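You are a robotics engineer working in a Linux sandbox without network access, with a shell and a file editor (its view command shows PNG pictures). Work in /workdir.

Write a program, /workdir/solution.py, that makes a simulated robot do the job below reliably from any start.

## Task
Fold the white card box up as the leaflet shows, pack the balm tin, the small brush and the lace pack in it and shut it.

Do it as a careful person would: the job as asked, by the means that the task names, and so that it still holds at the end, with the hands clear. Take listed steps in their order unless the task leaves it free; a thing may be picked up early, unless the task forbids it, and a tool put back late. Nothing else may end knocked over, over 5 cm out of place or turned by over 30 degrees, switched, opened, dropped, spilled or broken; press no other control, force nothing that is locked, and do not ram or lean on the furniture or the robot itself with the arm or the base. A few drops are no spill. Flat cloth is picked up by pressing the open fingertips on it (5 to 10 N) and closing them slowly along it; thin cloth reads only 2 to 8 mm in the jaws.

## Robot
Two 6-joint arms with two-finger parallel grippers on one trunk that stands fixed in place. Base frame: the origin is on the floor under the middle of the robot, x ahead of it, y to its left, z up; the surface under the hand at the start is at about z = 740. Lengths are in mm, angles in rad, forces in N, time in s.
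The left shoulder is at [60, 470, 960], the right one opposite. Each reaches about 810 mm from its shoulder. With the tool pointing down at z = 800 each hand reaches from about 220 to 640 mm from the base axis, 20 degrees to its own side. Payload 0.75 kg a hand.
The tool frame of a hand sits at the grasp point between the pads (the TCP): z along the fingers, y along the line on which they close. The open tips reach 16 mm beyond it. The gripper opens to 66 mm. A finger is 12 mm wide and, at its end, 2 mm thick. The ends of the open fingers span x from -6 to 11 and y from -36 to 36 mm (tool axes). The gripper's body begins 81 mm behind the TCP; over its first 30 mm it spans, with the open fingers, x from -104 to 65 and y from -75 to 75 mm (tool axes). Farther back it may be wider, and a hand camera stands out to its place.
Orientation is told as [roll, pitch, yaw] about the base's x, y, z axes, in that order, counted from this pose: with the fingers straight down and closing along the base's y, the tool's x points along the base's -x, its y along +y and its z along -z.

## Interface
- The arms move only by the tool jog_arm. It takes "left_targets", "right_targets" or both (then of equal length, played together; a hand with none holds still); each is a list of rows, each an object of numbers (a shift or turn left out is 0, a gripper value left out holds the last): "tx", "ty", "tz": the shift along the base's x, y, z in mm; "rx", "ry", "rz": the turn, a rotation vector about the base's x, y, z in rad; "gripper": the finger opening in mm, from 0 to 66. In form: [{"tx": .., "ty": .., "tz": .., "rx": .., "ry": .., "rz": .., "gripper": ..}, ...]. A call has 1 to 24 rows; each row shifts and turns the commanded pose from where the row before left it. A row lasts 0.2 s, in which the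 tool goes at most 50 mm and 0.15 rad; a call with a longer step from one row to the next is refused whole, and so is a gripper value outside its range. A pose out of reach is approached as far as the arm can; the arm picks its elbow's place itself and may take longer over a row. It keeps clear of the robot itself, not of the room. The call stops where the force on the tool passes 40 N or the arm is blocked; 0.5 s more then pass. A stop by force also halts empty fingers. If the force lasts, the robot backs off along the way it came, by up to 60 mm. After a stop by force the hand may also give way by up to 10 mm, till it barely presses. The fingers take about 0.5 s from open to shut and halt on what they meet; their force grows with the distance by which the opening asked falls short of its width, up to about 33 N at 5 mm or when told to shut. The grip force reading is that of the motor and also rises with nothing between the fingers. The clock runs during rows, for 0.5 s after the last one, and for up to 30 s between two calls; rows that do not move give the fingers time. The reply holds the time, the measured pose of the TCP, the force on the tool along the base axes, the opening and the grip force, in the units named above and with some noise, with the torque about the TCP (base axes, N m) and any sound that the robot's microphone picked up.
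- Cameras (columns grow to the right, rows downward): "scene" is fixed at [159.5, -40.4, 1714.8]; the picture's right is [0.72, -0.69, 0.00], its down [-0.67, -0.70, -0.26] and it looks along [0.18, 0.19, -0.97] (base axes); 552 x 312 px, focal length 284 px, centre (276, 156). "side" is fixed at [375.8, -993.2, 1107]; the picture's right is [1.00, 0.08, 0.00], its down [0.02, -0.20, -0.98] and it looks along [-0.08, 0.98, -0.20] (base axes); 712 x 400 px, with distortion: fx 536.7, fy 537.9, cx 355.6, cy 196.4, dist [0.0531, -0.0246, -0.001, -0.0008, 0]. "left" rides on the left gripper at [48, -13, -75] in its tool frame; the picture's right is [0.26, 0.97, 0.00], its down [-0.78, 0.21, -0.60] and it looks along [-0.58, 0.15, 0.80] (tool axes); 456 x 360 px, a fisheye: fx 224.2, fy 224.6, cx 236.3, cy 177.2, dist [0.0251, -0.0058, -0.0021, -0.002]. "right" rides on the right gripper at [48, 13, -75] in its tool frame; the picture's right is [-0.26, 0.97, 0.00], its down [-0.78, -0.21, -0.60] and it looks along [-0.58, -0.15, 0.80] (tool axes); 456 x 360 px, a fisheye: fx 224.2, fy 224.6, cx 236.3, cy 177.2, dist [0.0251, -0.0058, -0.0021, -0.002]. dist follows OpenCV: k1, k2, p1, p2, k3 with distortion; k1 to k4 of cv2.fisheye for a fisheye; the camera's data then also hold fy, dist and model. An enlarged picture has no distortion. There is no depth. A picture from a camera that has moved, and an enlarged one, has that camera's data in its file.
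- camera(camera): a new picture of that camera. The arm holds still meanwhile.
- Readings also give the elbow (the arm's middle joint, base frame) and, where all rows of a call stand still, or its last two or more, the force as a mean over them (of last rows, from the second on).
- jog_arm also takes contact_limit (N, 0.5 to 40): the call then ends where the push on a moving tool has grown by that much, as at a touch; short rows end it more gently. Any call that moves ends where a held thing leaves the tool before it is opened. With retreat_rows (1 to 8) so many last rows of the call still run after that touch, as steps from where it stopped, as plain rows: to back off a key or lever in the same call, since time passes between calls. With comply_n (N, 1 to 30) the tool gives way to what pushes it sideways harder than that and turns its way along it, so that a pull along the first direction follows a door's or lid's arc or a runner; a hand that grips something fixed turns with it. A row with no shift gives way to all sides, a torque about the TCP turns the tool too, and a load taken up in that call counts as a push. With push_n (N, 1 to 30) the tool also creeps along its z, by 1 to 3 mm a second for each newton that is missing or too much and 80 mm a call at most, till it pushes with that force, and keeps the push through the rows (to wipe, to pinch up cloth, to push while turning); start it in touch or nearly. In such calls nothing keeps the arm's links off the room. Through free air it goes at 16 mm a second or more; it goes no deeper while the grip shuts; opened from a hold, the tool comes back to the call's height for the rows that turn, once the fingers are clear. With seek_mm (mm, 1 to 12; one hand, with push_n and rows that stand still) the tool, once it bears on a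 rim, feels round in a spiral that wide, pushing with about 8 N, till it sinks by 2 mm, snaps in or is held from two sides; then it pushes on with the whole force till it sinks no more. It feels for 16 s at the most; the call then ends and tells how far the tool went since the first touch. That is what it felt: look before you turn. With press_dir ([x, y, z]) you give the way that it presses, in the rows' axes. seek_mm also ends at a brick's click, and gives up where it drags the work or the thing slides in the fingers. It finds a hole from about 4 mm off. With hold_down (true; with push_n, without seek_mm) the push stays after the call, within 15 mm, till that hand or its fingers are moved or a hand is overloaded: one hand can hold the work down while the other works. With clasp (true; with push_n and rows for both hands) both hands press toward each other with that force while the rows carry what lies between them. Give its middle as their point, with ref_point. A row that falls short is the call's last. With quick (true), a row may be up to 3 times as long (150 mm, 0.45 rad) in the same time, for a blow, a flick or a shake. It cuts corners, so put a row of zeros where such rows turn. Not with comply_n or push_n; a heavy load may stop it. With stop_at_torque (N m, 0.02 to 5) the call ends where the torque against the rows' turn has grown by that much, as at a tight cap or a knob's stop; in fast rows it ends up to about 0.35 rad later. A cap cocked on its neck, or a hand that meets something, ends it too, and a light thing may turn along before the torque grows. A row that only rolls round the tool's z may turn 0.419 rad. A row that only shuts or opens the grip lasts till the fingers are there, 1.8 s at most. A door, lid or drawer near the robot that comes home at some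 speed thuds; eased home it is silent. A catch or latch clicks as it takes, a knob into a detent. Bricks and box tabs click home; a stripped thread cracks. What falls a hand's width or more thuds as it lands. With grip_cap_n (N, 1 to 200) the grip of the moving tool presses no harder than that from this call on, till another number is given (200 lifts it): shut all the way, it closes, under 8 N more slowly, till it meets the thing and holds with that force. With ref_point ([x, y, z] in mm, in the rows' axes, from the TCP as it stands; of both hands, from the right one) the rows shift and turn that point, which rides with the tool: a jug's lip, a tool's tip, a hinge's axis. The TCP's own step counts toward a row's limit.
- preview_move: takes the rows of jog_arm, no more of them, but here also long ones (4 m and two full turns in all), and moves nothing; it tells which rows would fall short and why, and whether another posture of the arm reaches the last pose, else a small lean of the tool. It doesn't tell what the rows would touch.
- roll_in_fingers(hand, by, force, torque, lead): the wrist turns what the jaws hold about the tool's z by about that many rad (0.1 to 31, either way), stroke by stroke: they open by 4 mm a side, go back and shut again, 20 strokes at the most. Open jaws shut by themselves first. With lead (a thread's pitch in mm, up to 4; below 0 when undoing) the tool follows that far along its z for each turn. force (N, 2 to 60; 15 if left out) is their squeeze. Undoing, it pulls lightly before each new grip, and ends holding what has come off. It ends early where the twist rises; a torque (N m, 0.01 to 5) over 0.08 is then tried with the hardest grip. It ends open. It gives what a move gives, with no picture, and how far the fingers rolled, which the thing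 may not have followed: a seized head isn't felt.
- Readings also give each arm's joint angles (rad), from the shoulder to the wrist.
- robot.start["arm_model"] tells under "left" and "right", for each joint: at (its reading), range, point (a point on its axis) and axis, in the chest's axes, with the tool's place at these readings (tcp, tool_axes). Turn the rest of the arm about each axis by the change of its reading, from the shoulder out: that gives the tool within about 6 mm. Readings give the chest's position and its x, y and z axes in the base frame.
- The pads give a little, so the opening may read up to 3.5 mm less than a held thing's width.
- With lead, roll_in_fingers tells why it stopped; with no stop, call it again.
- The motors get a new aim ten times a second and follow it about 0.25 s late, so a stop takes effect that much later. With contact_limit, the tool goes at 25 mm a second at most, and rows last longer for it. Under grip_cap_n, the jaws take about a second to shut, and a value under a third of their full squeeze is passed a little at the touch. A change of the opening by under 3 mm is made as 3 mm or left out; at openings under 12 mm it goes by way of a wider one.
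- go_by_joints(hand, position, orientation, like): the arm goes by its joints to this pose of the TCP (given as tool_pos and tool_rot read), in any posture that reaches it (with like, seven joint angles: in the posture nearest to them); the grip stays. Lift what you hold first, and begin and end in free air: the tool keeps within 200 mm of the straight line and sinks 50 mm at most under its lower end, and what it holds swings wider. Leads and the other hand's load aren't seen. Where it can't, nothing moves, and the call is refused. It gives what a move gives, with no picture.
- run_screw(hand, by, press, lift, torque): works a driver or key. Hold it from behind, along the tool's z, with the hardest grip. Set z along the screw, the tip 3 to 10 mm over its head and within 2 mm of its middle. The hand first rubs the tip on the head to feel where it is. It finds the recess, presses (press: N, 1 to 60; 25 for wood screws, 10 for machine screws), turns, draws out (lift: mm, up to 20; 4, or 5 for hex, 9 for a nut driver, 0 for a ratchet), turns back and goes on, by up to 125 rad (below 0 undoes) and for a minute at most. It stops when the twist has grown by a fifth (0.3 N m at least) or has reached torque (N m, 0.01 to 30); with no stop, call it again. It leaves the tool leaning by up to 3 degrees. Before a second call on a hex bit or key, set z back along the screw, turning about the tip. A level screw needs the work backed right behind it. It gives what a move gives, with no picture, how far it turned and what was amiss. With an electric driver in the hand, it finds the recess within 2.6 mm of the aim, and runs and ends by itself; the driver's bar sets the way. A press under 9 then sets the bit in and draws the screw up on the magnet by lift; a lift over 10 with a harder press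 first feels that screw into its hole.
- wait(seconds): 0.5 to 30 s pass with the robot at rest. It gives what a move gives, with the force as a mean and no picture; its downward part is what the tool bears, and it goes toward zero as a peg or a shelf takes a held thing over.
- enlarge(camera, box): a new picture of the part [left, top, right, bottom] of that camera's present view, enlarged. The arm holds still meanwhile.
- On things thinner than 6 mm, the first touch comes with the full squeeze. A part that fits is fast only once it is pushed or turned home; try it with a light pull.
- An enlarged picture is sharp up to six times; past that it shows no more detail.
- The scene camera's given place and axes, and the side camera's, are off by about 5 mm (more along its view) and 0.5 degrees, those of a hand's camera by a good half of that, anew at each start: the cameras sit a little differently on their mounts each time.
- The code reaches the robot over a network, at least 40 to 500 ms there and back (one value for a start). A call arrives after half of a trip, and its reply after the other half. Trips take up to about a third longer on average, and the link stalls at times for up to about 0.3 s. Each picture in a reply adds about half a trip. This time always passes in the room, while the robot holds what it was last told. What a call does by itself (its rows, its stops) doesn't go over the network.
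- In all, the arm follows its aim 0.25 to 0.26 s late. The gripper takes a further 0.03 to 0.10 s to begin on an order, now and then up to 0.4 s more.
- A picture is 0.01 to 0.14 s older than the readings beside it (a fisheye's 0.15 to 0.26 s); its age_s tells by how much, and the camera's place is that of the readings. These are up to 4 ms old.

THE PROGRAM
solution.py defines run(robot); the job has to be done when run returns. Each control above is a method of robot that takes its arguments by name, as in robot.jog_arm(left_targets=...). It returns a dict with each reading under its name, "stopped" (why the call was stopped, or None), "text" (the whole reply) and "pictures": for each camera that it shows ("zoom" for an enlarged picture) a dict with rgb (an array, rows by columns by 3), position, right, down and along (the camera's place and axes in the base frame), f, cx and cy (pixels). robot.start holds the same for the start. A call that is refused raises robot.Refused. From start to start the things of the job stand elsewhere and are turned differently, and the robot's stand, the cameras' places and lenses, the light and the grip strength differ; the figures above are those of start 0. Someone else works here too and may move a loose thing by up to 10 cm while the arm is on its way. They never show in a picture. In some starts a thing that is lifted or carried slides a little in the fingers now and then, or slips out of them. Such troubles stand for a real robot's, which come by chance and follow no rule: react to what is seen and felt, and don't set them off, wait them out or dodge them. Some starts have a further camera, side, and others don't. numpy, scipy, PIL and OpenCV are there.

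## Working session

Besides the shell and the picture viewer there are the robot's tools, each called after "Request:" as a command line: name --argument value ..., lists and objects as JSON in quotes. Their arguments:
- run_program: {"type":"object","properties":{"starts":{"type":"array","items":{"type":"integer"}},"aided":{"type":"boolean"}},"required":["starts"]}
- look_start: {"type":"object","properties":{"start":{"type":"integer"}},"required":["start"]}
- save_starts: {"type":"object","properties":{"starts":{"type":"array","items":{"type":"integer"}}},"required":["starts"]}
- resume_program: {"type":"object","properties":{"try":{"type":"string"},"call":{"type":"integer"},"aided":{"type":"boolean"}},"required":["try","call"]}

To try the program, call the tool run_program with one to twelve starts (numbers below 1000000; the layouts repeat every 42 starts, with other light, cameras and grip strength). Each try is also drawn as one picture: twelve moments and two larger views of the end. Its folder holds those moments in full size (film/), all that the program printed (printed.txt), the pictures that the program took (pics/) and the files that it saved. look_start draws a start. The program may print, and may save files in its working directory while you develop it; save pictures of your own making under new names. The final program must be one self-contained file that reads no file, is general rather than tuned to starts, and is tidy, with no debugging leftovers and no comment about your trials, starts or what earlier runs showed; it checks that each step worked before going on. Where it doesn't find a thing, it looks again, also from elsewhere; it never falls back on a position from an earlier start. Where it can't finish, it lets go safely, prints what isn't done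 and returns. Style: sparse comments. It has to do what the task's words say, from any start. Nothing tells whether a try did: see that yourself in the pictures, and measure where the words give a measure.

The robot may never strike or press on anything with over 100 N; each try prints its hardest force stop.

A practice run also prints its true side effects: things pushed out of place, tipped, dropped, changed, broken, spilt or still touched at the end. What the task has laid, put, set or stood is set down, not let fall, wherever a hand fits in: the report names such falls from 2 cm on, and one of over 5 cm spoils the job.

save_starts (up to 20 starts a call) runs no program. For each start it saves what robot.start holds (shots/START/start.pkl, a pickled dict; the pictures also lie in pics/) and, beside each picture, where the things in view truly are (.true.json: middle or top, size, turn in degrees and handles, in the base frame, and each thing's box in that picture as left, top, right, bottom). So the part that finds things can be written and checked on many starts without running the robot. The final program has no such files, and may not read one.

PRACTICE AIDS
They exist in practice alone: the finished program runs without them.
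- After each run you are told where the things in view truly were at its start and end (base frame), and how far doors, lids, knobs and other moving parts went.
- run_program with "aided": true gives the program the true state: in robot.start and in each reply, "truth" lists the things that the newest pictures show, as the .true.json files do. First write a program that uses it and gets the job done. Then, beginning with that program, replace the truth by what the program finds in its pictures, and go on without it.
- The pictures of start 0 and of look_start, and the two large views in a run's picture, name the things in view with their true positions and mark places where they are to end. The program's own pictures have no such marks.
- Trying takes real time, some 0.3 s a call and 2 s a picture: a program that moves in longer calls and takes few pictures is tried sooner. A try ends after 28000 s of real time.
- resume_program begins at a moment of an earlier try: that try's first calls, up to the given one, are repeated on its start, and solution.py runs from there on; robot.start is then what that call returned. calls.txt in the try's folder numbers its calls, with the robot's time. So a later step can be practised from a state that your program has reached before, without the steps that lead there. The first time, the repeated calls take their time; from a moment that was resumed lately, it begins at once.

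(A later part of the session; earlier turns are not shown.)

```bash
cd /workdir/dev; cat p60_cell.py p64_things.py
```

```text
BOX = np.eye(4)


class Move:
    """One way to do a step: frames that a hand passes through, with its opening and a price on top."""

    def __init__(self, arm, poses, opening, price=0.0, **how):
        self.arm, self.poses, self.opening, self.price = arm, np.array(poses), opening, price
        self.__dict__.update(how)

    def points(self, least=0.0):
        hand = gripper(self.opening)
        return np.vstack([apply(T, hand[-hand[:, 2] >= least]) for T in self.poses])

    def underside(self):
        P = self.points()
        P = P[np.argsort(P[:, 2])]
        return P[np.unique(np.round(P[:, 0] / 16) + 1000 * np.round(P[:, 1] / 16), return_index=True)[1]]


def spread_over(places, points):
    return points @ places[:, :3, :3].swapaxes(1, 2) + places[:, None, :3, 3]


def nearness(tree, points, room):
    return (max(0, room - tree.query(points, distance_upper_bound=room)[0].min()) / (room / 4)) ** 2


def keep_off(moves, points, room=8.0, least=60.0):
    """Adds a price to each move for bringing the hand, from so far above its tips on, near to these points."""
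    tree = cKDTree(points)
    for move in moves:
        move.price += nearness(tree, move.points(least), room)
    return moves


def alone(moves):
    return [(0, move) for move in moves]


def together(first, second):
    trees, points = [cKDTree(move.points()) for move in first], [move.points() for move in second]
    return [(nearness(tree, P, 32), a, b) for a, tree in zip(first, trees) for b, P in zip(second, points)]


def pins(arm, xs, ys, angles):
    """Ways to hold the box down with two fingertips; of the given rows, earlier ones hold better."""
    moves = [Move(arm, [stance(BOX, (x, y, HALF), 0, pitch * HANDED[arm.hand], flip)], 60, pitch / 40 + abs(y - ys[0]) / 40)
             for x, y, pitch, flip in grid(xs, ys, (12, 22, 32), (0, 1))]
    card = card_points(angles)
    return sorted(keep_off(moves, card[card[:, 2] > 10], 8, 0), key=lambda move: move.price)[:36]


class Cell:
    """The two arms and what they know of the bench."""

    def __init__(self, robot):
        self.robot, self.box, self.bench, self.things, self.loose = robot, Tracker(), None, {}, list(THINGS)
        self.left, self.right = self.arms = [Arm(robot, hand, self.box.x[PART[hand]]) for hand in SHOULDER]
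        self.left.other, self.right.other = self.right, self.left

    def park(self, *arms):
        for arm in arms:
            T = frame(DOWN, (270, -470 * HANDED[arm.hand], TABLE + 360))
            if gap(arm.pose, T)[0] > 40:
                arm.travel(T, None, self.headroom() + 40, 30)

    def scene(self, middle=None, across=None):
        """A scene picture; with a point given, an enlarged one of so many mm round it."""
        if middle is None:
            return View(self.robot.camera(camera="scene")["pictures"]["scene"])
        whole = View(self.robot.start["pictures"]["scene"])
        half = min(across / np.linalg.norm(whole.pose[:3, 3] - middle) * whole.focal[0], whole.h) / 2 * vec(whole.w / whole.h, 1)
        corner = (whole.project(middle) - half).clip(0, vec(whole.w, whole.h) - 2 * half)
        return View(self.robot.enlarge(camera="scene", box=[int(v) for v in (*corner, *corner + 2 * half)])["pictures"]["zoom"])

    def picture(self, arm):
        view = arm.picture()
        arm.lens = inv(arm.read) @ view.pose if arm.lens is None else arm.lens
        arm.mount = find_mount(view, arm.lens, arm.width) if arm.mount is None else arm.mount
        return view

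    def overlook(self):
        """Finds the box from above, with both arms out of the way."""
        self.park(*self.arms)
        for far, angle, loose, share in ((6, 2, 0, 0.6), (25, 10, 6, 0.6), (70, 25, 12, 0.6), (25, 10, 0, 0.5)):
            self.box.moved(far, angle)
            self.box.shaken([name for name in HINGES if name != "top"], loose)
            if self.box.update(self.scene(apply(self.box.pose, (0, 55, 0)), 500 + 2 * far), None, share):
                return
        raise Stuck("the box can't be made out")

    def look(self, arm):
        view = arm.picture()
        if self.box.update(view, arm):
            return True
        self.box.moved(20, 8)
        return self.box.update(view, arm)

    def hover(self, arm, T, grip=66):
        """Goes to a frame given on the box, and looks at the box from there."""
        for _ in range(4):
            far, angle = gap(arm.pose, self.box.pose @ T)
            if far > 100 or angle > 60:
                arm.travel(self.box.pose @ T, grip, self.headroom(), 8)
            else:
                arm.go(self.box.pose @ T, grip, 6, 2)
            if not self.look(arm):
                self.overlook()
            elif gap(arm.pose, self.box.pose @ T)[0] < 25:
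                return True
        arm.travel(self.box.pose @ T, grip, self.headroom())
        return False

    def inspect(self, arm, hinge, views):
        """Looks from one of these frames after the other, till the hinge's angle is known."""
        for T in views:
            if self.bump(Move(arm, [T], 66), self.box.pose[None])[0] < 20:
                self.hover(arm, T)
                if self.box.doubt(hinge) < 3.5:
                    return
        self.overlook()

    def headroom(self):
        return TABLE + max(110, card_points(self.box.angles)[:, 2].max() + 40)

    def calibrate(self, arm):
        """Looks at the blank from several postures, which shows the offsets of the arm's joints."""
        if arm is self.left:
            views = ((0, 70, 180, 0, 0, 0), (30, -10, 120, 35, 25, 0), (-20, 130, 130, -30, -20, 15), (0, 120, 130, 110, 0, -20),
                     (0, 0, 120, 170, -20, 0))
        else:
            views = ((0, -190, 170, 180, 0, 15), (-40, -170, 130, 140, 20, 15), (40, -170, 130, 215, -15, 15))
        for x, y, z, heading, lean, pitch in views:
            at = apply(self.box.pose, (x, y, z))[:2] - SHOULDER[arm.hand][:2]
            at = SHOULDER[arm.hand][:2] + at * min(1, 640 / np.linalg.norm(at))
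            arm.travel(arm.tipped(stance(planar(*at, heading), z * EZ, lean, pitch)), 66, within=15)
            view = self.picture(arm)
            if arm.mount is not None:
                self.box.update(view, arm)
        if arm.mount is None:
            arm.mount = arm.lens

    def survey(self):
        for arm in self.arms:
            self.picture(arm)
        self.park(*self.arms)
        whole = self.scene()
        for y in (250, 150, 350):
            self.box.moved(70, 22, planar(420, y, 0))
            if self.box.update(whole, None):
                break
        self.overlook()
        self.calibrate(self.left)
        self.overlook()
        self.chart(self.scene())

    def chart(self, whole):
        """Finds the loose things and the bare table."""
        patch = Patch(whole, self.box.camera(whole.pose, None)[0], (100, -560), (900, 840), 3.0)
        card = card_polygons(self.box.pose, self.box.angles)
        movable = patch.mask(card, 7)
        patch.on_table(patch.mask(card, 40) & ~movable)
        for name in THINGS:
            hidden = patch.known & movable
            patch.known &= ~hidden
            self.things[name] = patch.find(name, vec(450, 0), 380)[0]
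            movable |= patch.mask([patch.solid(name, self.things[name])], 12)
        self.bench = Bench(patch, movable)

    def bump(self, move, places, loose=True):
        """How near a move, with its frames set on each of these places, comes to obstacles and to the table's edge."""
        P = spread_over(places, move.underside())
        high = self.bench.at(self.bench.height if loose else self.bench.fixed[1], P)
        depth = np.where(high > 10, high + TABLE + 10 - P[..., 2], 0).max(1).clip(0)
        beyond = np.where(P[..., 2] < TABLE + 12, self.bench.front + 16 - P[..., 0], 0).max(1).clip(0)
        return (depth / 4.5) ** 2 + (beyond / 5) ** 2

    def cost(self, move, places, loose=True):
        return move.price + move.arm.strain(places[:, None] @ move.poses) + self.bump(move, places, loose)

    def rank(self, ways, places):
        """The cost of each way (a price, and a move for one hand or for each) at each place."""
        costs = {move: self.cost(move, places) for move in {move for way in ways for move in way[1:]}}
        return np.array([price + sum(costs[move] for move in moves) for price, *moves in ways])

    def choose(self, ways):
        return ways[self.rank(ways, self.box.pose[None]).argmin()][1:]

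    def place_for(self, steps, later=(), angles=None, start=None):
        """The best place for the box: the steps (each a list of ways) have to go well there, the later ones should."""
        start, bench = self.box.pose if start is None else start, self.bench
        angles = self.box.angles if angles is None else angles
        yaws = np.arange(-45, 46, 9.0) if max(angles.get("sideL", 0), angles.get("sideR", 0)) > 60 else [yaw_of(start)]
        spots = np.r_[[(*start[:2, 3], yaw_of(start))], grid(np.arange(275, 600, 15.0), np.arange(-60, 420, 15.0), yaws)]
        outline = card_points(angles, 14)
        outline = outline[outline[:, 2] < 70][::5]
        places, halfway = (np.array([planar(*p, TABLE + HALF) for p in s]) for s in (spots, (spots + spots[0]) / 2))
        room, passing = (bench.at(bench.room, spread_over(T, outline)).min(1) for T in (places, halfway))
        total = ((20 - room).clip(0) / 6) ** 2 + ((min(8, room[0]) - passing).clip(0) / 4) ** 2
        total += ((bench.front + 70 - spots[:, 0]).clip(0) / 5) ** 2 + 1.5 + np.linalg.norm(spots[:, :2] - spots[0, :2], axis=1) / 200
        total[0] = ((3 - room[0]).clip(0) / 4) ** 2
        for weight, most, group in ((1.0, np.inf, steps), (0.3, 8.0, later)):
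            for ways in group:
                keep = total <= np.partition(total, min(len(total) - 1, 60))[:61].max() + 10
                places, total = places[keep], total[keep]
                total += weight * self.rank(ways, places).min(0).clip(0, most)
        DEV["total"] = total.min()
        return places[total.argmin()]

    def ready_for(self, steps, later=(), enough=0.0):
        """Shifts the box to where these steps go well, unless they cost no more than enough where it is."""
        room = self.bench.at(self.bench.room, apply(self.box.pose, card_points(self.box.angles, 14))).min()
        if room > 3 and sum(self.rank(ways, self.box.pose[None]).min() for ways in steps) < enough:
            return False
        goal = self.place_for(steps, later)
        far, angle = gap(goal, self.box.pose)
        if far > 12 or angle > 5:
            say(now(), "shift", fmt(self.box.pose), fmt(goal), round(DEV["total"], 1))
            before = self.box.pose
            self.shift(goal)
            for name in set(self.things) - set(self.loose):
                self.things[name] = self.box.pose @ inv(before) @ self.things[name]
        return far > 12 or angle > 5

    def pin(self, move):
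        """Holds the box down with two fingertips."""
        self.hover(move.arm, raised(move.poses[0], 70), move.opening)
        move.arm.go(raised(self.box.pose @ move.poses[0], 8), within=4, tries=2)
        move.arm.press(20)

    def holding(self, move):
        """Whether the hand still stands on the box; if so, its press is made good."""
        return gap(move.arm.pose, self.box.pose @ move.poses[0])[0] < 20 and move.arm.press(18, 12)

    def unpin(self, move):
        if move.arm.pose[2, 3] > TABLE + 50:
            return
        move.arm.play([move.arm.pose @ frame(p=-25 * EZ), raised(move.arm.pose @ frame(p=-60 * EZ), 25)])

    def holds(self):
        """Ways to take hold of the box: by a standing side wall, or else with two fingertips on its floor."""
        moves = []
        for name, s in (("sideL", -1), ("sideR", 1)):
            for flip, pitch, y in grid((0, 1), (-30, -15, 0, 15, 30), (-15, 15)):
                T = stance(BOX, (s * 91.5, y, 24), 0, pitch, flip)
                if self.box.angles[name] > 60:
                    moves.append(Move(self.left, [T], 34, abs(pitch) / 30, wall=name))
                    moves.append(Move(self.right, [T], 34, abs(pitch) / 30, wall=name))
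        if not moves:
            moves = [Move(self.left, [stance(planar(0, 0, heading, HALF), 0 * EZ, 0, pitch)], 66, abs(pitch) / 30, wall=None)
                     for heading, pitch in grid(np.arange(0, 360, 45), (-20, 0, 20))]
        return keep_off(moves, card_points(self.box.angles))

    def draw_by_wall(self, move, goal):
        arm, box, T = move.arm, self.box, move.poses[0]
        overhang = np.sign(T[0, 3]) * 49 * np.cos(np.radians(box.angles[move.wall]))
        arm.go(box.pose @ frame(p=(overhang, 0, 34)) @ T, within=3, tries=2)
        arm.go(box.pose @ T, within=3)
        arm.grip(0, 25)
        if arm.width > 0.8:
            lift, first = arm.pose[2, 3] + 2 - (goal @ T)[2, 3], box.pose
            arm.play([raised(between(first, goal, k / 8) @ T, lift) for k in range(1, 9)], step=16, swing=4)
            arm.go(raised(goal @ T, lift), within=4, tries=2)
        box.moved(8, 3, arm.pose @ inv(T))
        box.shaken([move.wall], 3 if arm.width > 0.8 else 15)
        arm.grip(move.opening)

    def shift(self, goal, far=10.0, angle=4.0):
        for _ in range(3):
            off = gap(self.box.pose, goal)
            if off[0] < far and off[1] < angle:
                return
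            moves = self.holds()
            for share in (1, 0.7, 0.4):
                stop = between(self.box.pose, goal, share)
                costs = [self.cost(move, np.array([self.box.pose, stop])).sum() for move in moves]
                if min(costs) < 9:
                    break
            move = moves[int(np.argmin(costs))]
            arm, T = move.arm, move.poses[0]
            self.park(arm.other)
            self.hover(arm, raised(T, 75), move.opening)
            if move.wall:
                self.draw_by_wall(move, stop)
            else:
                arm.go(raised(self.box.pose @ T, 8), within=4, tries=2)
                arm.press(16)
                arm.slide(stop @ T, 15)
                self.box.moved(15, 6, arm.pose @ inv(T))
            arm.nudge(75 * EZ)
            if not self.look(arm):
                self.overlook()
            far, angle = far + 3, angle + 1


BERTHS = {"small brush": (-22, -22), "lace pack": (-30, 26), "balm tin": (50, 16)}
HANDOVER = vec(320, -40)


def body_of(name):
    """Points on a thing's surface."""
    length, width, height = THINGS[name][0]
    P = block((-length / 2, length / 2), (-width / 2, width / 2), (-height, 0), 9)
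    if name == "balm tin":
        P[:, :2] *= width / 2 / np.linalg.norm(P[:, :2], axis=1, keepdims=True).clip(width / 2)
    return P


def with_fingers(name):
    """Points over a thing's footprint and over the strips beside it where the fingers go."""
    return block(*[(-a / 2, a / 2) for a in vec(*THINGS[name][0][:2]) + (0, 30)], (0, 0), 20)


class Carrier:
    """Finds, takes and sets down the things that are to be packed."""

    def __init__(self, cell):
        self.cell, self.misses = cell, []

    def spot(self, name, view, arm, reach):
        """Looks for a thing in a picture, round its last known place: on the table and on the box's floor."""
        cell, near = self.cell, self.cell.things[name][:3, 3]
        patch = Patch(view, cell.box.camera(view.pose, arm)[0], near[:2] - reach - 70, near[:2] + reach + 70, 1 + reach / 150)
        floor, *walls = card_polygons(cell.box.pose, cell.box.angles)
        seen = patch.known & ~patch.mask([patch.solid(n, T) for n, T in cell.things.items() if n != name], 3)
        room = cell.bench.at(cell.bench.fixed[0], patch.xy)
        table, inside = seen & (room > 0) & ~patch.mask([floor] + walls, 4), seen & patch.mask([floor]) & ~patch.mask(walls, 2)
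        bare = (room > 10) & (patch.xy[..., 0] > cell.bench.front + 15)
        pose, fit = None, 0
        for patch.known, ground, settle, lift in ((table, table & bare, patch.on_table, 0), (inside, inside, patch.on_card, 2 * HALF)):
            if ground.sum() > 200:
                settle(ground)
                found, quality = patch.find(name, near, reach)
                if DEV.get("both"): say(name, lift, fmt(found), "%.2f" % quality)
                if quality > fit:
                    pose, fit = raised(found, lift), quality
        if fit > 0.42:
            cell.things[name] = pose
        if fit: trace_thing(name, pose, fit, arm)
        return fit > 0.42

    def search(self, name):
        """Looks for a thing from above in ever wider circles, then with the hands' cameras."""
        cell = self.cell
        cell.park(*cell.arms)
        for reach in (40, 160, 400):
            if self.spot(name, cell.scene(cell.things[name][:3, 3], 2 * reach + 160), None, reach):
                return True
        for arm in cell.arms:
            above = stance(planar(350, -130 * HANDED[arm.hand], 90), (0, 0, 260))
            arm.travel(arm.tipped(above), 66, cell.headroom(), 15)
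            found = self.spot(name, arm.picture(), arm, 260)
            cell.park(arm)
            if found:
                return True
        return False

    def is_packed(self, name, slack=0.0):
        """Whether a thing lies in the box and leaves room for the lid's wings and flap."""
        x, y, _ = apply(inv(self.cell.box.pose), footprint(name, self.cell.things[name])).T
        return max(abs(x).max() - 85, -56 - y.min(), y.max() - 69) < slack

    def others(self, name):
        return np.vstack([apply(T, body_of(n)) for n, T in self.cell.things.items() if n != name])

    def round_about(self, name):
        box = self.cell.box
        card = apply(box.pose, card_points(box.angles))
        return np.r_[self.others(name), card[card[:, 2] > TABLE + 5]]

    def grasps(self, name, most=22):
        """Ways to hold a thing, in its own frame, priced for taking it where it lies."""
        here, ways = self.cell.things[name], []
        round_one = name == "balm tin"
        headings, leans = (np.arange(0, 360, 30), (0, -12, 12)) if round_one else ((90, 270), (0, -6, 6, -13, 13, -20, 20))
        near = cKDTree(apply(inv(here), self.round_about(name)))
        for arm in self.cell.arms:
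            best = []
            for lean, pitch in grid(leans, (0, -15, 15, -28, 28, -40, 40)):
                moves = [Move(arm, [stance(planar(0, 0, heading, 0), (0, 0, 1 + abs(lean) / 2 + abs(pitch) / 12), lean, pitch)], 60,
                              (lean / 7) ** 2 + (pitch / 22) ** 2, heading=heading) for heading in headings]
                for move in moves:
                    missed = sum(hand is arm and far < 15 and angle < 12 for hand, T in self.misses
                                 for far, angle in [gap(T, here @ move.poses[0])])
                    move.price += nearness(near, move.points(), 5) + max(0, 8 - move.points(60)[:, 2].min()) + 4 * missed
                    move.price = self.cell.cost(move, here[None], False)[0]
                best += sorted(moves, key=lambda move: move.price)[:2]
            ways += sorted(best, key=lambda move: move.price)[:most]
        return ways

    def stowing(self, name):
        """Ways to set a thing down at its berth in the box."""
        moves = []
        for grasp in self.grasps(name):
            for heading in (90, 270):
                berth = planar(*BERTHS[name], heading - grasp.heading, HALF)
                moves.append(Move(grasp.arm, berth @ grasp.poses, THINGS[name][0][1] + 6, grasp.price, grasp=grasp, berth=berth))
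        box = self.cell.box
        return alone(keep_off(keep_off(moves, card_points(box.angles), 6, 20), apply(inv(box.pose), self.others(name)), 3, 0))

    def into_box(self, name):
        move, = self.cell.choose(self.stowing(name))
        return move.grasp, self.cell.box.pose @ move.berth

    def aside(self, name, swept=None, toward=None):
        """The grasp and the free spot that together cost least, and that cost."""
        goals, prices = self.free_spots(name, swept, toward)
        options = [(prices + self.cell.cost(move, goals, False), move) for move in self.grasps(name, 12)]
        costs, move = min(options, key=lambda option: option[0].min())
        return move, goals[costs.argmin()], costs.min()

    def away(self, name, swept):
        """Out of the box's way at once, or by way of a spot where the other hand can take over."""
        direct, here = self.aside(name, swept), self.cell.things[name]
        if direct[2] < 9 or np.linalg.norm(here[:2, 3] - HANDOVER) < 130:
            return direct
        move, goal, cost = self.aside(name, toward=HANDOVER)
        self.cell.things[name] = goal
        cost += self.aside(name, swept)[2]
        self.cell.things[name] = here
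        return min(direct, (move, goal, cost), key=lambda plan: plan[2])

    def room_at(self, name, P):
        """How far each set of points is from the other things, the card, the obstacles and the table's edge."""
        bench, box = self.cell.bench, self.cell.box
        taken = bench.covered_by(np.r_[self.others(name), apply(box.pose, card_points(box.angles) * 1.1)])
        return np.minimum(bench.at(np.minimum(bench.fixed[0], -taken - 14), P), P[..., 0] - bench.front).min(-1)

    def free_spots(self, name, swept, toward):
        """Places on the bare table, clear of the other things and of the card, and their prices."""
        bench, here = self.cell.bench, self.cell.things[name]
        spots = grid(np.arange(bench.front + 27, 700, 16.0), np.arange(-420, 480, 16.0), np.arange(0, 360, 30.0))
        spots = spots[bench.at(bench.room, spots) > 30]
        places = np.array([planar(*p) for p in spots])
        P = spread_over(places, with_fingers(name))
        room = self.room_at(name, P)
        reach = np.min([np.linalg.norm(spots[:, :2] - at[:2], axis=1) for at in SHOULDER.values()], 0)
        way = np.linalg.norm(spots[:, :2] - (here[:2, 3] if toward is None else toward), axis=1)
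        prices = ((14 - room).clip(0) / 5) ** 2 + (way + 2.5 * (reach - 540).clip(0)) / (170 if toward is None else 40)
        if swept is not None:
            prices += ((bench.at(swept, P).max(1) + 26).clip(0) / 9) ** 2
        keep = np.argsort(prices)[:900]
        return places[keep], prices[keep]

    def drags(self, name):
        """Ways to slide a thing toward a shoulder with two fingertips on its top: cost, move and goal."""
        cell, here, size = self.cell, self.cell.things[name], THINGS[name][0]
        for arm, angle, far in product(cell.arms, range(-40, 41, 20), (45, 75)):
            way = far * turn(EZ, angle) @ unit((SHOULDER[arm.hand] - here[:3, 3]) * (1, 1, 0))
            places = np.array([frame(p=share * way) @ here for share in (0, 0.5, 1)])
            room = self.room_at(name, spread_over(places[1:], with_fingers(name))).min()
            price = (angle / 25) ** 2 + (75 - far) / 10 + (max(0, 4 - room) / 5) ** 2
            for quarter, pitch in product(range(4), (-50, -38, -25, 25, 38, 50)):
                T = stance(planar(0, 0, 90 * quarter, size[2]), 0 * EZ, 0, pitch)
                move = Move(arm, [T], size[quarter % 2] / 2, price + (pitch / 30) ** 2)
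                yield cell.cost(move, places, False).max(), move, places[-1]

    def draw_near(self, name, bearable):
        """Slides a thing nearer if it lies far off and even its best grasp is dearer than bearable."""
        cell, here = self.cell, self.cell.things[name]
        far = min(np.linalg.norm(here[:2, 3] - at[:2]) for at in SHOULDER.values())
        if far < 620 or min(move.price for move in self.grasps(name, 1)) < bearable:
            return
        cost, move, goal = min(self.drags(name), key=lambda drag: drag[0])
        say(now(), "drag", name, move.arm.hand, fmt(here), fmt(goal), round(cost, 1))
        if cost < 20:
            arm, T = move.arm, move.poses[0]
            cell.park(arm.other)
            arm.travel(raised(here @ T, 50), move.opening, cell.headroom())
            arm.go(raised(here @ T, 8), within=3, tries=3)
            arm.press(12, 24, here @ T)
            arm.slide(goal @ T, 11)
            arm.nudge(60 * EZ)
            cell.things[name] = between(here, goal, 0.7)
            self.search(name)

    def take(self, name, planner):
        """Picks a thing up for the goal that the planner gives; tells the grasp and the goal."""
        cell, width, sought = self.cell, THINGS[name][0][1], False
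        for attempt in range(8):
            self.draw_near(name, max(10, 26 - 5 * attempt))
            here = cell.things[name]
            move, goal = planner()[:2]
            arm, T = move.arm, move.poses[0]
            cell.park(arm.other)
            arm.travel(raised(here @ T, 70), 66, cell.headroom(), 6)
            sought = not self.spot(name, arm.picture(), arm, 50) and not sought
            if sought:
                if not self.search(name):
                    raise Stuck(f"the {name} can't be found")
                continue
            turned = (yaw_of(cell.things[name]) - yaw_of(here) + 90) % 180 - 90
            cell.things[name] = frame(turn(EZ, yaw_of(here) + turned * (name != "balm tin")), cell.things[name][:3, 3])
            if gap(here, cell.things[name])[0] > 25 or gap(here, cell.things[name])[1] > 20:
                continue
            here = cell.things[name]
            arm.go(raised(here @ T, 26), min(66, width + 24), 2)
            if arm.go(raised(here @ T, 6), within=2.5, tries=2):
                arm.press(7, 14, here @ T)
            if arm.pose[2, 3] < (here @ T)[2, 3] + 5:
                arm.grip(0, 25)
                trace("taken", arm, here)
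                if arm.loaded() and arm.width < width + 5:
                    return arm, inv(here) @ arm.pose, goal
                arm.grip(66)
            self.misses.append((arm, here @ T))
            arm.nudge(70 * EZ)
        raise Stuck(f"the {name} can't be picked up")

    def height_between(self, name, start, goal):
        """How high a thing has to be lifted on its way, for its own sake and for the hand's."""
        bench, P, reach = self.cell.bench, self.round_about(name), THINGS[name][0][0] / 2
        line = np.linspace(start[:2, 3], goal[:2, 3], 30)
        spare = np.interp(cKDTree(line).query(P[:, :2])[0], (reach + 12, reach + 40, 130, 150), (0, 90, 90, 300))
        fixed = bench.at(bench.fixed[1], line[:, None] + grid(*[(-reach / 2, 0, reach / 2)] * 2))
        return max(10, min(fixed.max(), 80), (P[:, 2] - TABLE - spare).max()) + 13

    def carry(self, name, planner):
        """Moves a thing to the planner's goal; False if it is lost on the way."""
        arm, T, goal = self.take(name, planner)
        level = TABLE + T[2, 3] + self.height_between(name, self.cell.things[name], goal)
        T[:2, 3] -= (T[:2, 3] @ unit(T[:2, 1])) * unit(T[:2, 1])
        last, down = arm.pose, goal @ T
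        for move in (lambda: arm.go(raised(last, level - last[2, 3]), within=4, tries=3),
                     lambda: arm.travel(raised(down, level - down[2, 3]), None, level, 3),
                     lambda: arm.go(raised(down, 13), within=2.5, tries=3),
                     lambda: arm.press(max(arm.force[2], 2) + 5, 24, down)):
            move()
            trace("carried", arm, goal)
            if not arm.loaded():
                say(now(), "LOST", name)
                arm.nudge(40 * EZ, 66)
                return False
        self.cell.things[name] = goal
        arm.grip(max(arm.width, THINGS[name][0][1] - 3) + 8)
        arm.play([arm.pose @ frame(p=-25 * EZ), raised(arm.pose @ frame(p=-50 * EZ), 40)])
        return True

    def stays(self, name, swept):
        """Whether a thing is clear of the swept area, or less in the way there than anywhere else."""
        depth = self.cell.bench.at(swept, apply(self.cell.things[name], body_of(name))).max()
        if depth < -14 or depth > 30:
            return depth < 0
        move, _, cost = self.away(name, swept)
        return cost - move.price > 8 + ((depth + 14) / 8) ** 2

    def clear(self, points):
        """Sets aside the things that lie near these points."""
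        swept = self.cell.bench.covered_by(points)
        for name in sorted(THINGS, key=lambda n: self.cell.things[n][1, 3]):
            for _ in range(4):
                if self.stays(name, swept):
                    break
                self.carry(name, lambda: self.away(name, swept))
                self.search(name)
```

```bash
cd /workdir/dev; cat p70_fold.py p72_front.py
```

```text
# name: where along the crease the fingers work, heading toward the parent, width of the panel
CREASES = {"sideL": ((-91.5, 0), 0, 49.5), "sideR": ((91.5, 0), 180, 49.5), "inner": ((0, -123.5), 90, 51.5),
           "flap": ((0, 253.6), -90, 40.4), "wingL": ((-87.2, 200), 0, 41.3), "wingR": ((87.2, 200), 180, 41.3)}
MOST_LEAN = 38.0
SWEEP = [(0, 46, -7), (9, 42, -7), (17, 37, -7), (24, 30, -7), (31, 22, -6)]


def on_panel(reach, angle):
    return vec(-reach * np.cos(np.radians(angle)), 0, reach * np.sin(np.radians(angle)))


class Pinch:
    """Bends a panel with one hand: one tip pins the parent while the other finger carries the panel up and over."""

    def __init__(self, cell, name):
        at, heading, self.width = CREASES[name]
        self.cell, self.name, self.crease, self.failed = cell, name, planar(*at, heading, 0), []

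    @property
    def angle(self):
        return self.cell.box.angles[self.name]

    def ways(self):
        moves = []
        for flip, pitch in grid((0, 1), (0, -0.5, 0.5)):
            poses = [stance(self.crease, (pin, 0, 3), lean, lean * pitch, flip, opening / 2)
                     for pin, lean, opening in ((62 - self.width, 0, 66), (25, 20, 55), (38, MOST_LEAN, 30))]
            looks_away = poses[0][:2, 0] @ unit(vec(0, 60) - poses[0][:2, 3])
            price = 0.4 * (1 + looks_away) + 2 * abs(pitch) + self.failed.count((flip, pitch))
            moves.append(Move(self.cell.left, poses, 66, price, flip=flip, pitch=pitch))
        return alone(moves)

    def hand(self, pin, z, lean, opening):
        return self.cell.box.pose @ stance(self.crease, (pin, 0, z), lean, max(lean, 0) * self.move.pitch, self.move.flip, opening / 2)

    def lift(self, attempt):
        """The first bend of a flat panel, whose edge only friction carries."""
        arm, pin, lean, push = self.move.arm, 62 - self.width, -2.7, (6, 12)[attempt % 2]
        arm.go(self.hand(pin, 7, lean, 66), within=1.2)
        for force in (21, 18, 15):
            arm.press(force)
            if arm.grip(self.width - (12 if self.name == "inner" else 7.5), 20):
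                break
        trace("gripped", arm)
        opening = arm.width
        arm.play([self.hand(pin + push * share, 0, to, opening) for share, to in ((0.5, 3), (1, 14), (1, 26), (1, 40))],
                 start=self.hand(pin, 0, lean, opening), swing=7.5)
        trace("lifted", arm)
        return pin, 40, opening

    def bend(self, peak):
        arm, width, angle = self.move.arm, self.width, self.angle
        pin, lean, planned = np.clip(59.5 + on_panel(width, angle)[0], 62.0 - width, 46.0), 2.0, 66.0

        def opening_at(lean, panel):
            across = np.radians(panel - lean)
            reach = width if panel - lean < 90 else pin * np.sin(np.radians(lean)) / np.sin(across)
            return pin * np.cos(np.radians(lean)) + reach * np.cos(across) + 1
        arm.go(self.hand(pin, 7, lean, 66), within=1.2)
        arm.press(17)
        for _ in range(20):
            opening = arm.width
            touching = arm.squeeze > 5 or opening < opening_at(lean, max(angle, lean) + 6) - 4
            sliding = opening < opening_at(lean, 55 + lean)
            ease = np.clip((arm.force[2] - (24 if sliding else 20)) / 5, -2, 2)
            to = min(MOST_LEAN, lean + 7) if touching else lean
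            asked = max(opening - 6, opening_at(MOST_LEAN, min(peak, 155)))
            expected = opening - 2 if arm.squeeze > 5 and not sliding else asked
            arm.play([self.hand(pin, ease, to, expected)], [asked], start=self.hand(pin, 0, lean, planned), swing=3.6,
                     grip_cap_n=22 if sliding else 11)
            done = lean == MOST_LEAN and arm.width > opening - 1.5
            lean, planned = to, expected
            trace("tilted", arm)
            if done:
                break
        trace("peak", arm)
        if peak > 160 and pin > width and arm.width < opening_at(MOST_LEAN, 125):
            arm.play([self.hand(pin, 0, 8, planned)], start=self.hand(pin, 0, lean, planned), swing=3.6, grip_cap_n=30)
            trace("flattened", arm)
            arm.play([self.hand(pin, 0, lean, planned)], start=self.hand(pin, 0, 8, planned))
        return pin, lean, planned

    def let_go(self, pin, lean, planned):
        openings = list(np.arange(66, self.move.arm.width, -5.0)[::-1]) or [66]
        poses = [self.hand(pin, 1.5 + 6 * (k / len(openings)) ** 2, lean * (1 - 0.7 * k / len(openings)), w) for k, w in enumerate(openings)]
        self.move.arm.play(poses, openings, start=self.hand(pin, 0, lean, planned))
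        self.move.arm.play([self.hand(pin, 65, 0, 66)])

    def fold(self, wanted, peak, later, rounds=30):
        """Bends again and again till the panel rests at the wanted angle; tells the angle reached."""
        cell, before, stalls = self.cell, None, 0
        cell.ready_for([self.ways()], later, 2.5)
        for attempt in range(rounds + 1):
            self.move, = cell.choose(self.ways())
            cell.inspect(self.move.arm, self.name, [stance(self.crease, (x, 0, 100), flip=self.move.flip) @ frame(p=60 * EX) for x in (55, -60)])
            note_round(self, attempt)
            first = self.angle
            if before is not None:
                stalls = stalls + 1 if first < before + 2.5 else 0
            if first >= wanted - min(3, 1.5 * stalls) or attempt == rounds:
                return first
            if before is not None and stalls > 1 + (first < 9):
                self.failed.append((self.move.flip, self.move.pitch))
            before = None
            if cell.ready_for([self.ways()], later, 4):
                continue
            self.move.arm.play([self.hand(60 + on_panel(self.width, first)[0], z, 0, 66) for z in (95, on_panel(self.width, first)[2] + 25)])
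            self.let_go(*(self.lift(attempt) if first < 9 else self.bend(peak)))
            before, peak = first, peak + 4 * (first > wanted - 15)
            cell.box.moved(8, 2.5)
            cell.box.expect(self.name, min(first + 14, wanted), 16)


class Ear:
    """Starts an ear with the flat of a finger; then sweeps it in while the other finger backs the side wall."""

    def __init__(self, cell, name):
        self.cell, self.name, self.wall = cell, name, "side" + name[-1]
        self.side, self.end = (1 if name[-1] == "R" else -1), (1 if name[0] == "b" else -1)

    def local(self, pitch, flip, along, inner, outer, z=27.0, wall=82.0):
        """The fingers so far along the wall from the ear's crease, and so far inside it."""
        x = self.side * (91.5 - on_panel(38, wall)[0] - (inner + outer) / 2)
        return stance(BOX, (x, self.end * (68.2 - along) + 10 * np.tan(np.radians(pitch)), z), 0, pitch, flip)

    def hand(self, along, inner, outer, z=27.0):
        box = self.cell.box
        return box.pose @ self.local(self.move.pitch, self.move.flip, along, inner, outer, z, box.angles[self.wall])

    def follow(self, steps):
        self.move.arm.play([self.hand(*step) for step in steps], [step[1] - step[2] for step in steps], grip_cap_n=25)

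    def ways(self, angles):
        arm = self.cell.left if self.end > 0 else self.cell.right
        sweeps = [Move(arm, [self.local(pitch, flip, *at) for at in ((-46, 26, -14), (-10, 72, 42), (31, 22, -6))], 30,
                       (pitch / 20) ** 2, pitch=pitch, flip=flip) for pitch, flip in grid(-self.end * vec(0, 12, 24), (0, 1))]
        return together(sweeps, pins(arm.other, (0, -25 * self.side), (-10, -25, -98) if self.end > 0 else (20, 35, 50), angles))

    def lower(self, along, inner, outer, z=27.0):
        arm = self.move.arm
        arm.play([self.hand(along, inner, outer, 85)], [inner - outer])
        arm.go(self.hand(along, inner, outer, 58), within=3)
        arm.go(self.hand(along, inner, outer, z), within=2, tries=3)

    def start(self, first):
        """A low push keeps the wall from leaning in, which would jam the ear on the panel under it."""
        def pushing(angle):
            along, _, outer = on_panel(46, angle) + on_panel(8, angle - 90) * EX
            return along, outer + np.interp(angle, (0, 40), (42, 28)), outer, 18
        self.lower(*pushing(first - 19))
        for angles in ((first, first + 10, first + 20), (40, 50, 60), (70, 80, 90)):
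            self.follow([pushing(angle) for angle in angles])
            trace("started", self.move.arm)
        self.follow([pushing(angle) for angle in (70, 50, 30)])
        self.move.arm.nudge(55 * EZ)

    def sweep(self, first, shut):
        def circling(angle):
            along, _, inner = on_panel(46, angle) + (-9, 0, np.interp(angle - first, (0, 25), (-8, 2)))
            return along, inner, min(inner, -8)
        arm = self.move.arm
        self.lower(*circling(first - 12))
        self.follow([circling(angle) for angle in np.arange(first - 2, 91, 7)])
        self.follow(SWEEP)
        arm.go(self.hand(*SWEEP[-1]), within=2.5, tries=2)
        trace("swept", arm)
        arm.play([self.hand(31, shut - 2, -2)] * 3, [shut] * 3, grip_cap_n=16)
        trace("shut", arm)
        self.follow(SWEEP[::-1] + [(-12, 44, -8)])
        arm.nudge(50 * EZ)

    def fold(self, wanted, later, rounds=7):
        cell, box, shut, pin = self.cell, self.cell.box, 15.0, None
        for attempt in range(rounds + 1):
            if pin is None:
                cell.ready_for([self.ways(box.angles)], later, 3 * attempt)
                self.move, pin = cell.choose(self.ways(box.angles))
                cell.park(self.move.arm)
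                cell.pin(pin)
                pinned = box.pose
            cell.hover(self.move.arm, self.local(self.move.pitch, self.move.flip, 0, 20, -8, 102) @ frame(p=40 * EX))
            first = box.angles[self.name]
            say(now(), "ear", self.name, attempt, "est %.0f true %.0f" % (first, TRUE["ang"][self.name]), self.move.pitch, self.move.flip, changes())
            if first >= wanted or attempt == rounds:
                break
            if not cell.holding(pin) or gap(pinned, box.pose)[0] > 20:
                cell.unpin(pin)
                pin = None
            elif first < 28:
                self.start(first)
            else:
                self.sweep(first, shut)
                shut = max(6, shut - 3)
            box.moved(6, 2.5)
            box.expect(self.name, 55, 30)
            box.shaken([self.wall], 4)
        if pin is not None:
            cell.unpin(pin)
LOCKED = {"front": 90, "top": 79, "inner": 100, "sideL": 89, "sideR": 89, "fearL": 90, "fearR": 90}
SPRUNG = {"front": 58, "top": 38, "inner": 70, "sideL": 82, "sideR": 82}


def on_front(front, over, along, out=HALF):
    """A point on the inner wall's outer face, in the front crease's frame."""
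    return (on_panel(49, front) + on_panel(6.9, front + over / 2) + on_panel(along, front + over)
            + on_panel(out, front + over - 90))


class Front:
    """Raises the front wall, rolls the inner wall over the ears and presses its tabs home."""
    CREASE = planar(56, -71.5, 90, 0)

    def __init__(self, cell):
        self.cell, self.arm, self.helper = cell, cell.right, cell.left

    def local(self, move, at, lean, opening=0.0):
        return stance(self.CREASE, at, lean, -move.pitch * lean, False, opening / 2)

    def hand(self, *step):
        return self.cell.box.pose @ self.local(self.move, *step)

    def ways(self, angles):
        """The rolling hand's move, with the other hand's hold on the floor and its press on the wall's top."""
        holds, ways = pins(self.helper, (-15, -25, -35), (0, 12, 25), angles), []
        presses = [Move(self.helper, [stance(BOX, at, -lean, pitch, True) for at in ((-79, -66, 52), (-88, -54, 14))], 0,
                        (10 - lean) / 10 + (pitch + 15) ** 2 / 150) for lean, pitch in grid((10, 3), (-20, -30))]
        for pitch in (0, 0.3):
            roll = Move(self.arm, [], 30, 2 * pitch, pitch=pitch)
            roll.poses = np.array([self.local(roll, *step) for step in (
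                ((-66, 0, 22), -24), ((0, 0, 78), -8), ((-74, 0, 62), -33, 54), ((-5, 0, 70), -45, 54), ((33, 0, 40), -20, 36),
                ((8.5, 0, 18), 0, 10))])
            pairs = sorted(together([Move(self.arm, roll.poses[:-1], 30)], holds), key=lambda pair: pair[0] + pair[2].price)
            ways += [(first + second, roll, hold, press) for first, _, hold in pairs[:8]
                     for second, _, press in together([Move(self.arm, roll.poses[-1:], 10)], presses)]
        return ways

    def follow(self, steps):
        """Steps of (place of the inner tip, lean, opening)."""
        self.arm.play([self.hand(*step) for step in steps], [step[2] for step in steps], step=16, grip_cap_n=30)

    def lift_wall(self, front, over):
        """Takes the inner wall between the pads, and with it breaks the front wall's crease."""
        arm, slope = self.arm, np.clip(front + over, 66, 100)

        def holding(angle, along=24.0):
            upright = np.interp(angle, (front, 90), (slope, 83))
            return self.hand(on_front(angle, upright - angle, along, 0), upright - 90)
        aside = frame(p=self.cell.box.pose[:3, 1] * (front + over - slope) / 3)
        arm.go(aside @ holding(front, 70), 44, 4)
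        arm.go(aside @ holding(front, 27), within=2.5, tries=3)
        arm.play([holding(front)] * 2, [20, 6])
        arm.grip(0, 30)
        trace("under", arm)
        for angles in np.array_split(np.linspace(front, 90, 13)[1:], 4):
            arm.play([holding(angle) for angle in angles])
            trace("lifted", arm)
        arm.play([holding(angle) for angle in (80, 65, 50)])
        arm.play([holding(50)] * 2 + [holding(50, 75)], [36] * 3)

    def raise_wall(self, front, over):
        """With the inner finger on the inner wall or, if that is bent far over, with the outer one on the front wall."""
        def pushing(share):
            angle = front + share * (86 - front)
            at = on_front(angle, over + share * (60 - over), 30 + 8 * share) if over < 70 else on_panel(36, angle) + (35, 0, 37)
            return at, np.interp(share, (0, 0.7), (-33 if over < 70 else -45, -45)), 54
        at, lean, _ = pushing(0)
        self.arm.go(self.hand(at + (-35, 0, 20), lean, 54), 54, 5, 2)
        self.arm.go(self.hand(at - 18 * EX, lean, 54), within=3, tries=3)
        for shares in np.array_split(np.linspace(0, 1, 9), 3):
            self.follow([pushing(share) for share in shares])
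            trace("raised", self.arm)

    def tip(self):
        return apply(inv(self.cell.box.pose @ self.CREASE) @ self.arm.pose, EY * self.arm.width / 2)

    def roll_over(self, pin):
        """One finger rolls the inner wall down while the other backs the front wall; True if they end on three layers."""
        arm = self.arm
        for over in range(70, 165, 10):
            at = on_front(87, over, np.interp(over, (60, 110), (38, 30)))
            lean = np.interp(over, (60, 90, 120, 160), (-45, -32, -20, 0))
            opening = (at[0] + np.interp(over, (70, 130), (6, 3))) / np.cos(np.radians(lean))
            for _ in range(3):
                self.follow([(at, lean, opening)])
                if self.tip()[2] < at[2] + 4 or arm.force[2] > 20:
                    break
            trace("over %d" % over, arm)
            if over == 130:
                self.cell.unpin(pin)
        self.follow([((8.5, 0, 22), 0, 10)])
        arm.grip(0, 12)
        trace("squeezed", arm)
        return arm.width > 4.5

    def lock(self, press):
        """Presses on the wall's top till both tabs click."""
        box, helper = self.cell.box, self.helper
        box.moved(6, 3)
        for name, angle in {**LOCKED, "top": 58, "inner": 121}.items():
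            box.expect(name, angle, 2)
        helper.go(box.pose @ press.poses[0] @ frame(p=-70 * EZ), 50, 6, 2)
        self.cell.look(helper)
        T, clicks = box.pose @ press.poses[0], helper.clicks
        helper.go(raised(T, 14), 0, 1.5)
        for force in (16, 28, 32, 35, 38):
            if helper.clicks < clicks + 2 and helper.press(force, 20, T) and force > 20:
                self.arm.send([{"tz": -2.5}])
                trace("ridge", helper)
        helper.play([T @ frame(p=-70 * EZ)])
        return helper.clicks >= clicks + 2

    def fold(self, rounds=6):
        cell, box, pin = self.cell, self.cell.box, None
        for _ in range(rounds):
            if pin is None:
                cell.ready_for([self.ways(box.angles)])
                self.move, pin, press = cell.choose(self.ways(box.angles))
                cell.park(self.arm)
                cell.pin(pin)
            cell.hover(self.arm, self.local(self.move, (-113, 0, 80), -15), 44)
            front, over = box.angles["front"], box.angles["top"] + box.angles["inner"]
            say(now(), "front est %.0f %.0f" % (front, over), changes())
            if not cell.holding(pin):
                cell.unpin(pin)
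                pin = None
            elif front < 30:
                self.lift_wall(front, over)
                box.moved(5, 2)
                box.expect("front", 35, 15)
                box.expect("inner", 35, 20)
            else:
                self.raise_wall(front, over)
                locked = self.roll_over(pin) and self.lock(press)
                pin = None
                self.arm.grip(50)
                self.arm.nudge(70 * EZ)
                for name, angle in (LOCKED if locked else SPRUNG).items():
                    box.expect(name, angle, 1.5 if locked else 4 if name == "top" else 14)
                cell.overlook()
                if box.angles["front"] > 84:
                    return
        raise Stuck("the front wall doesn't lock")
```

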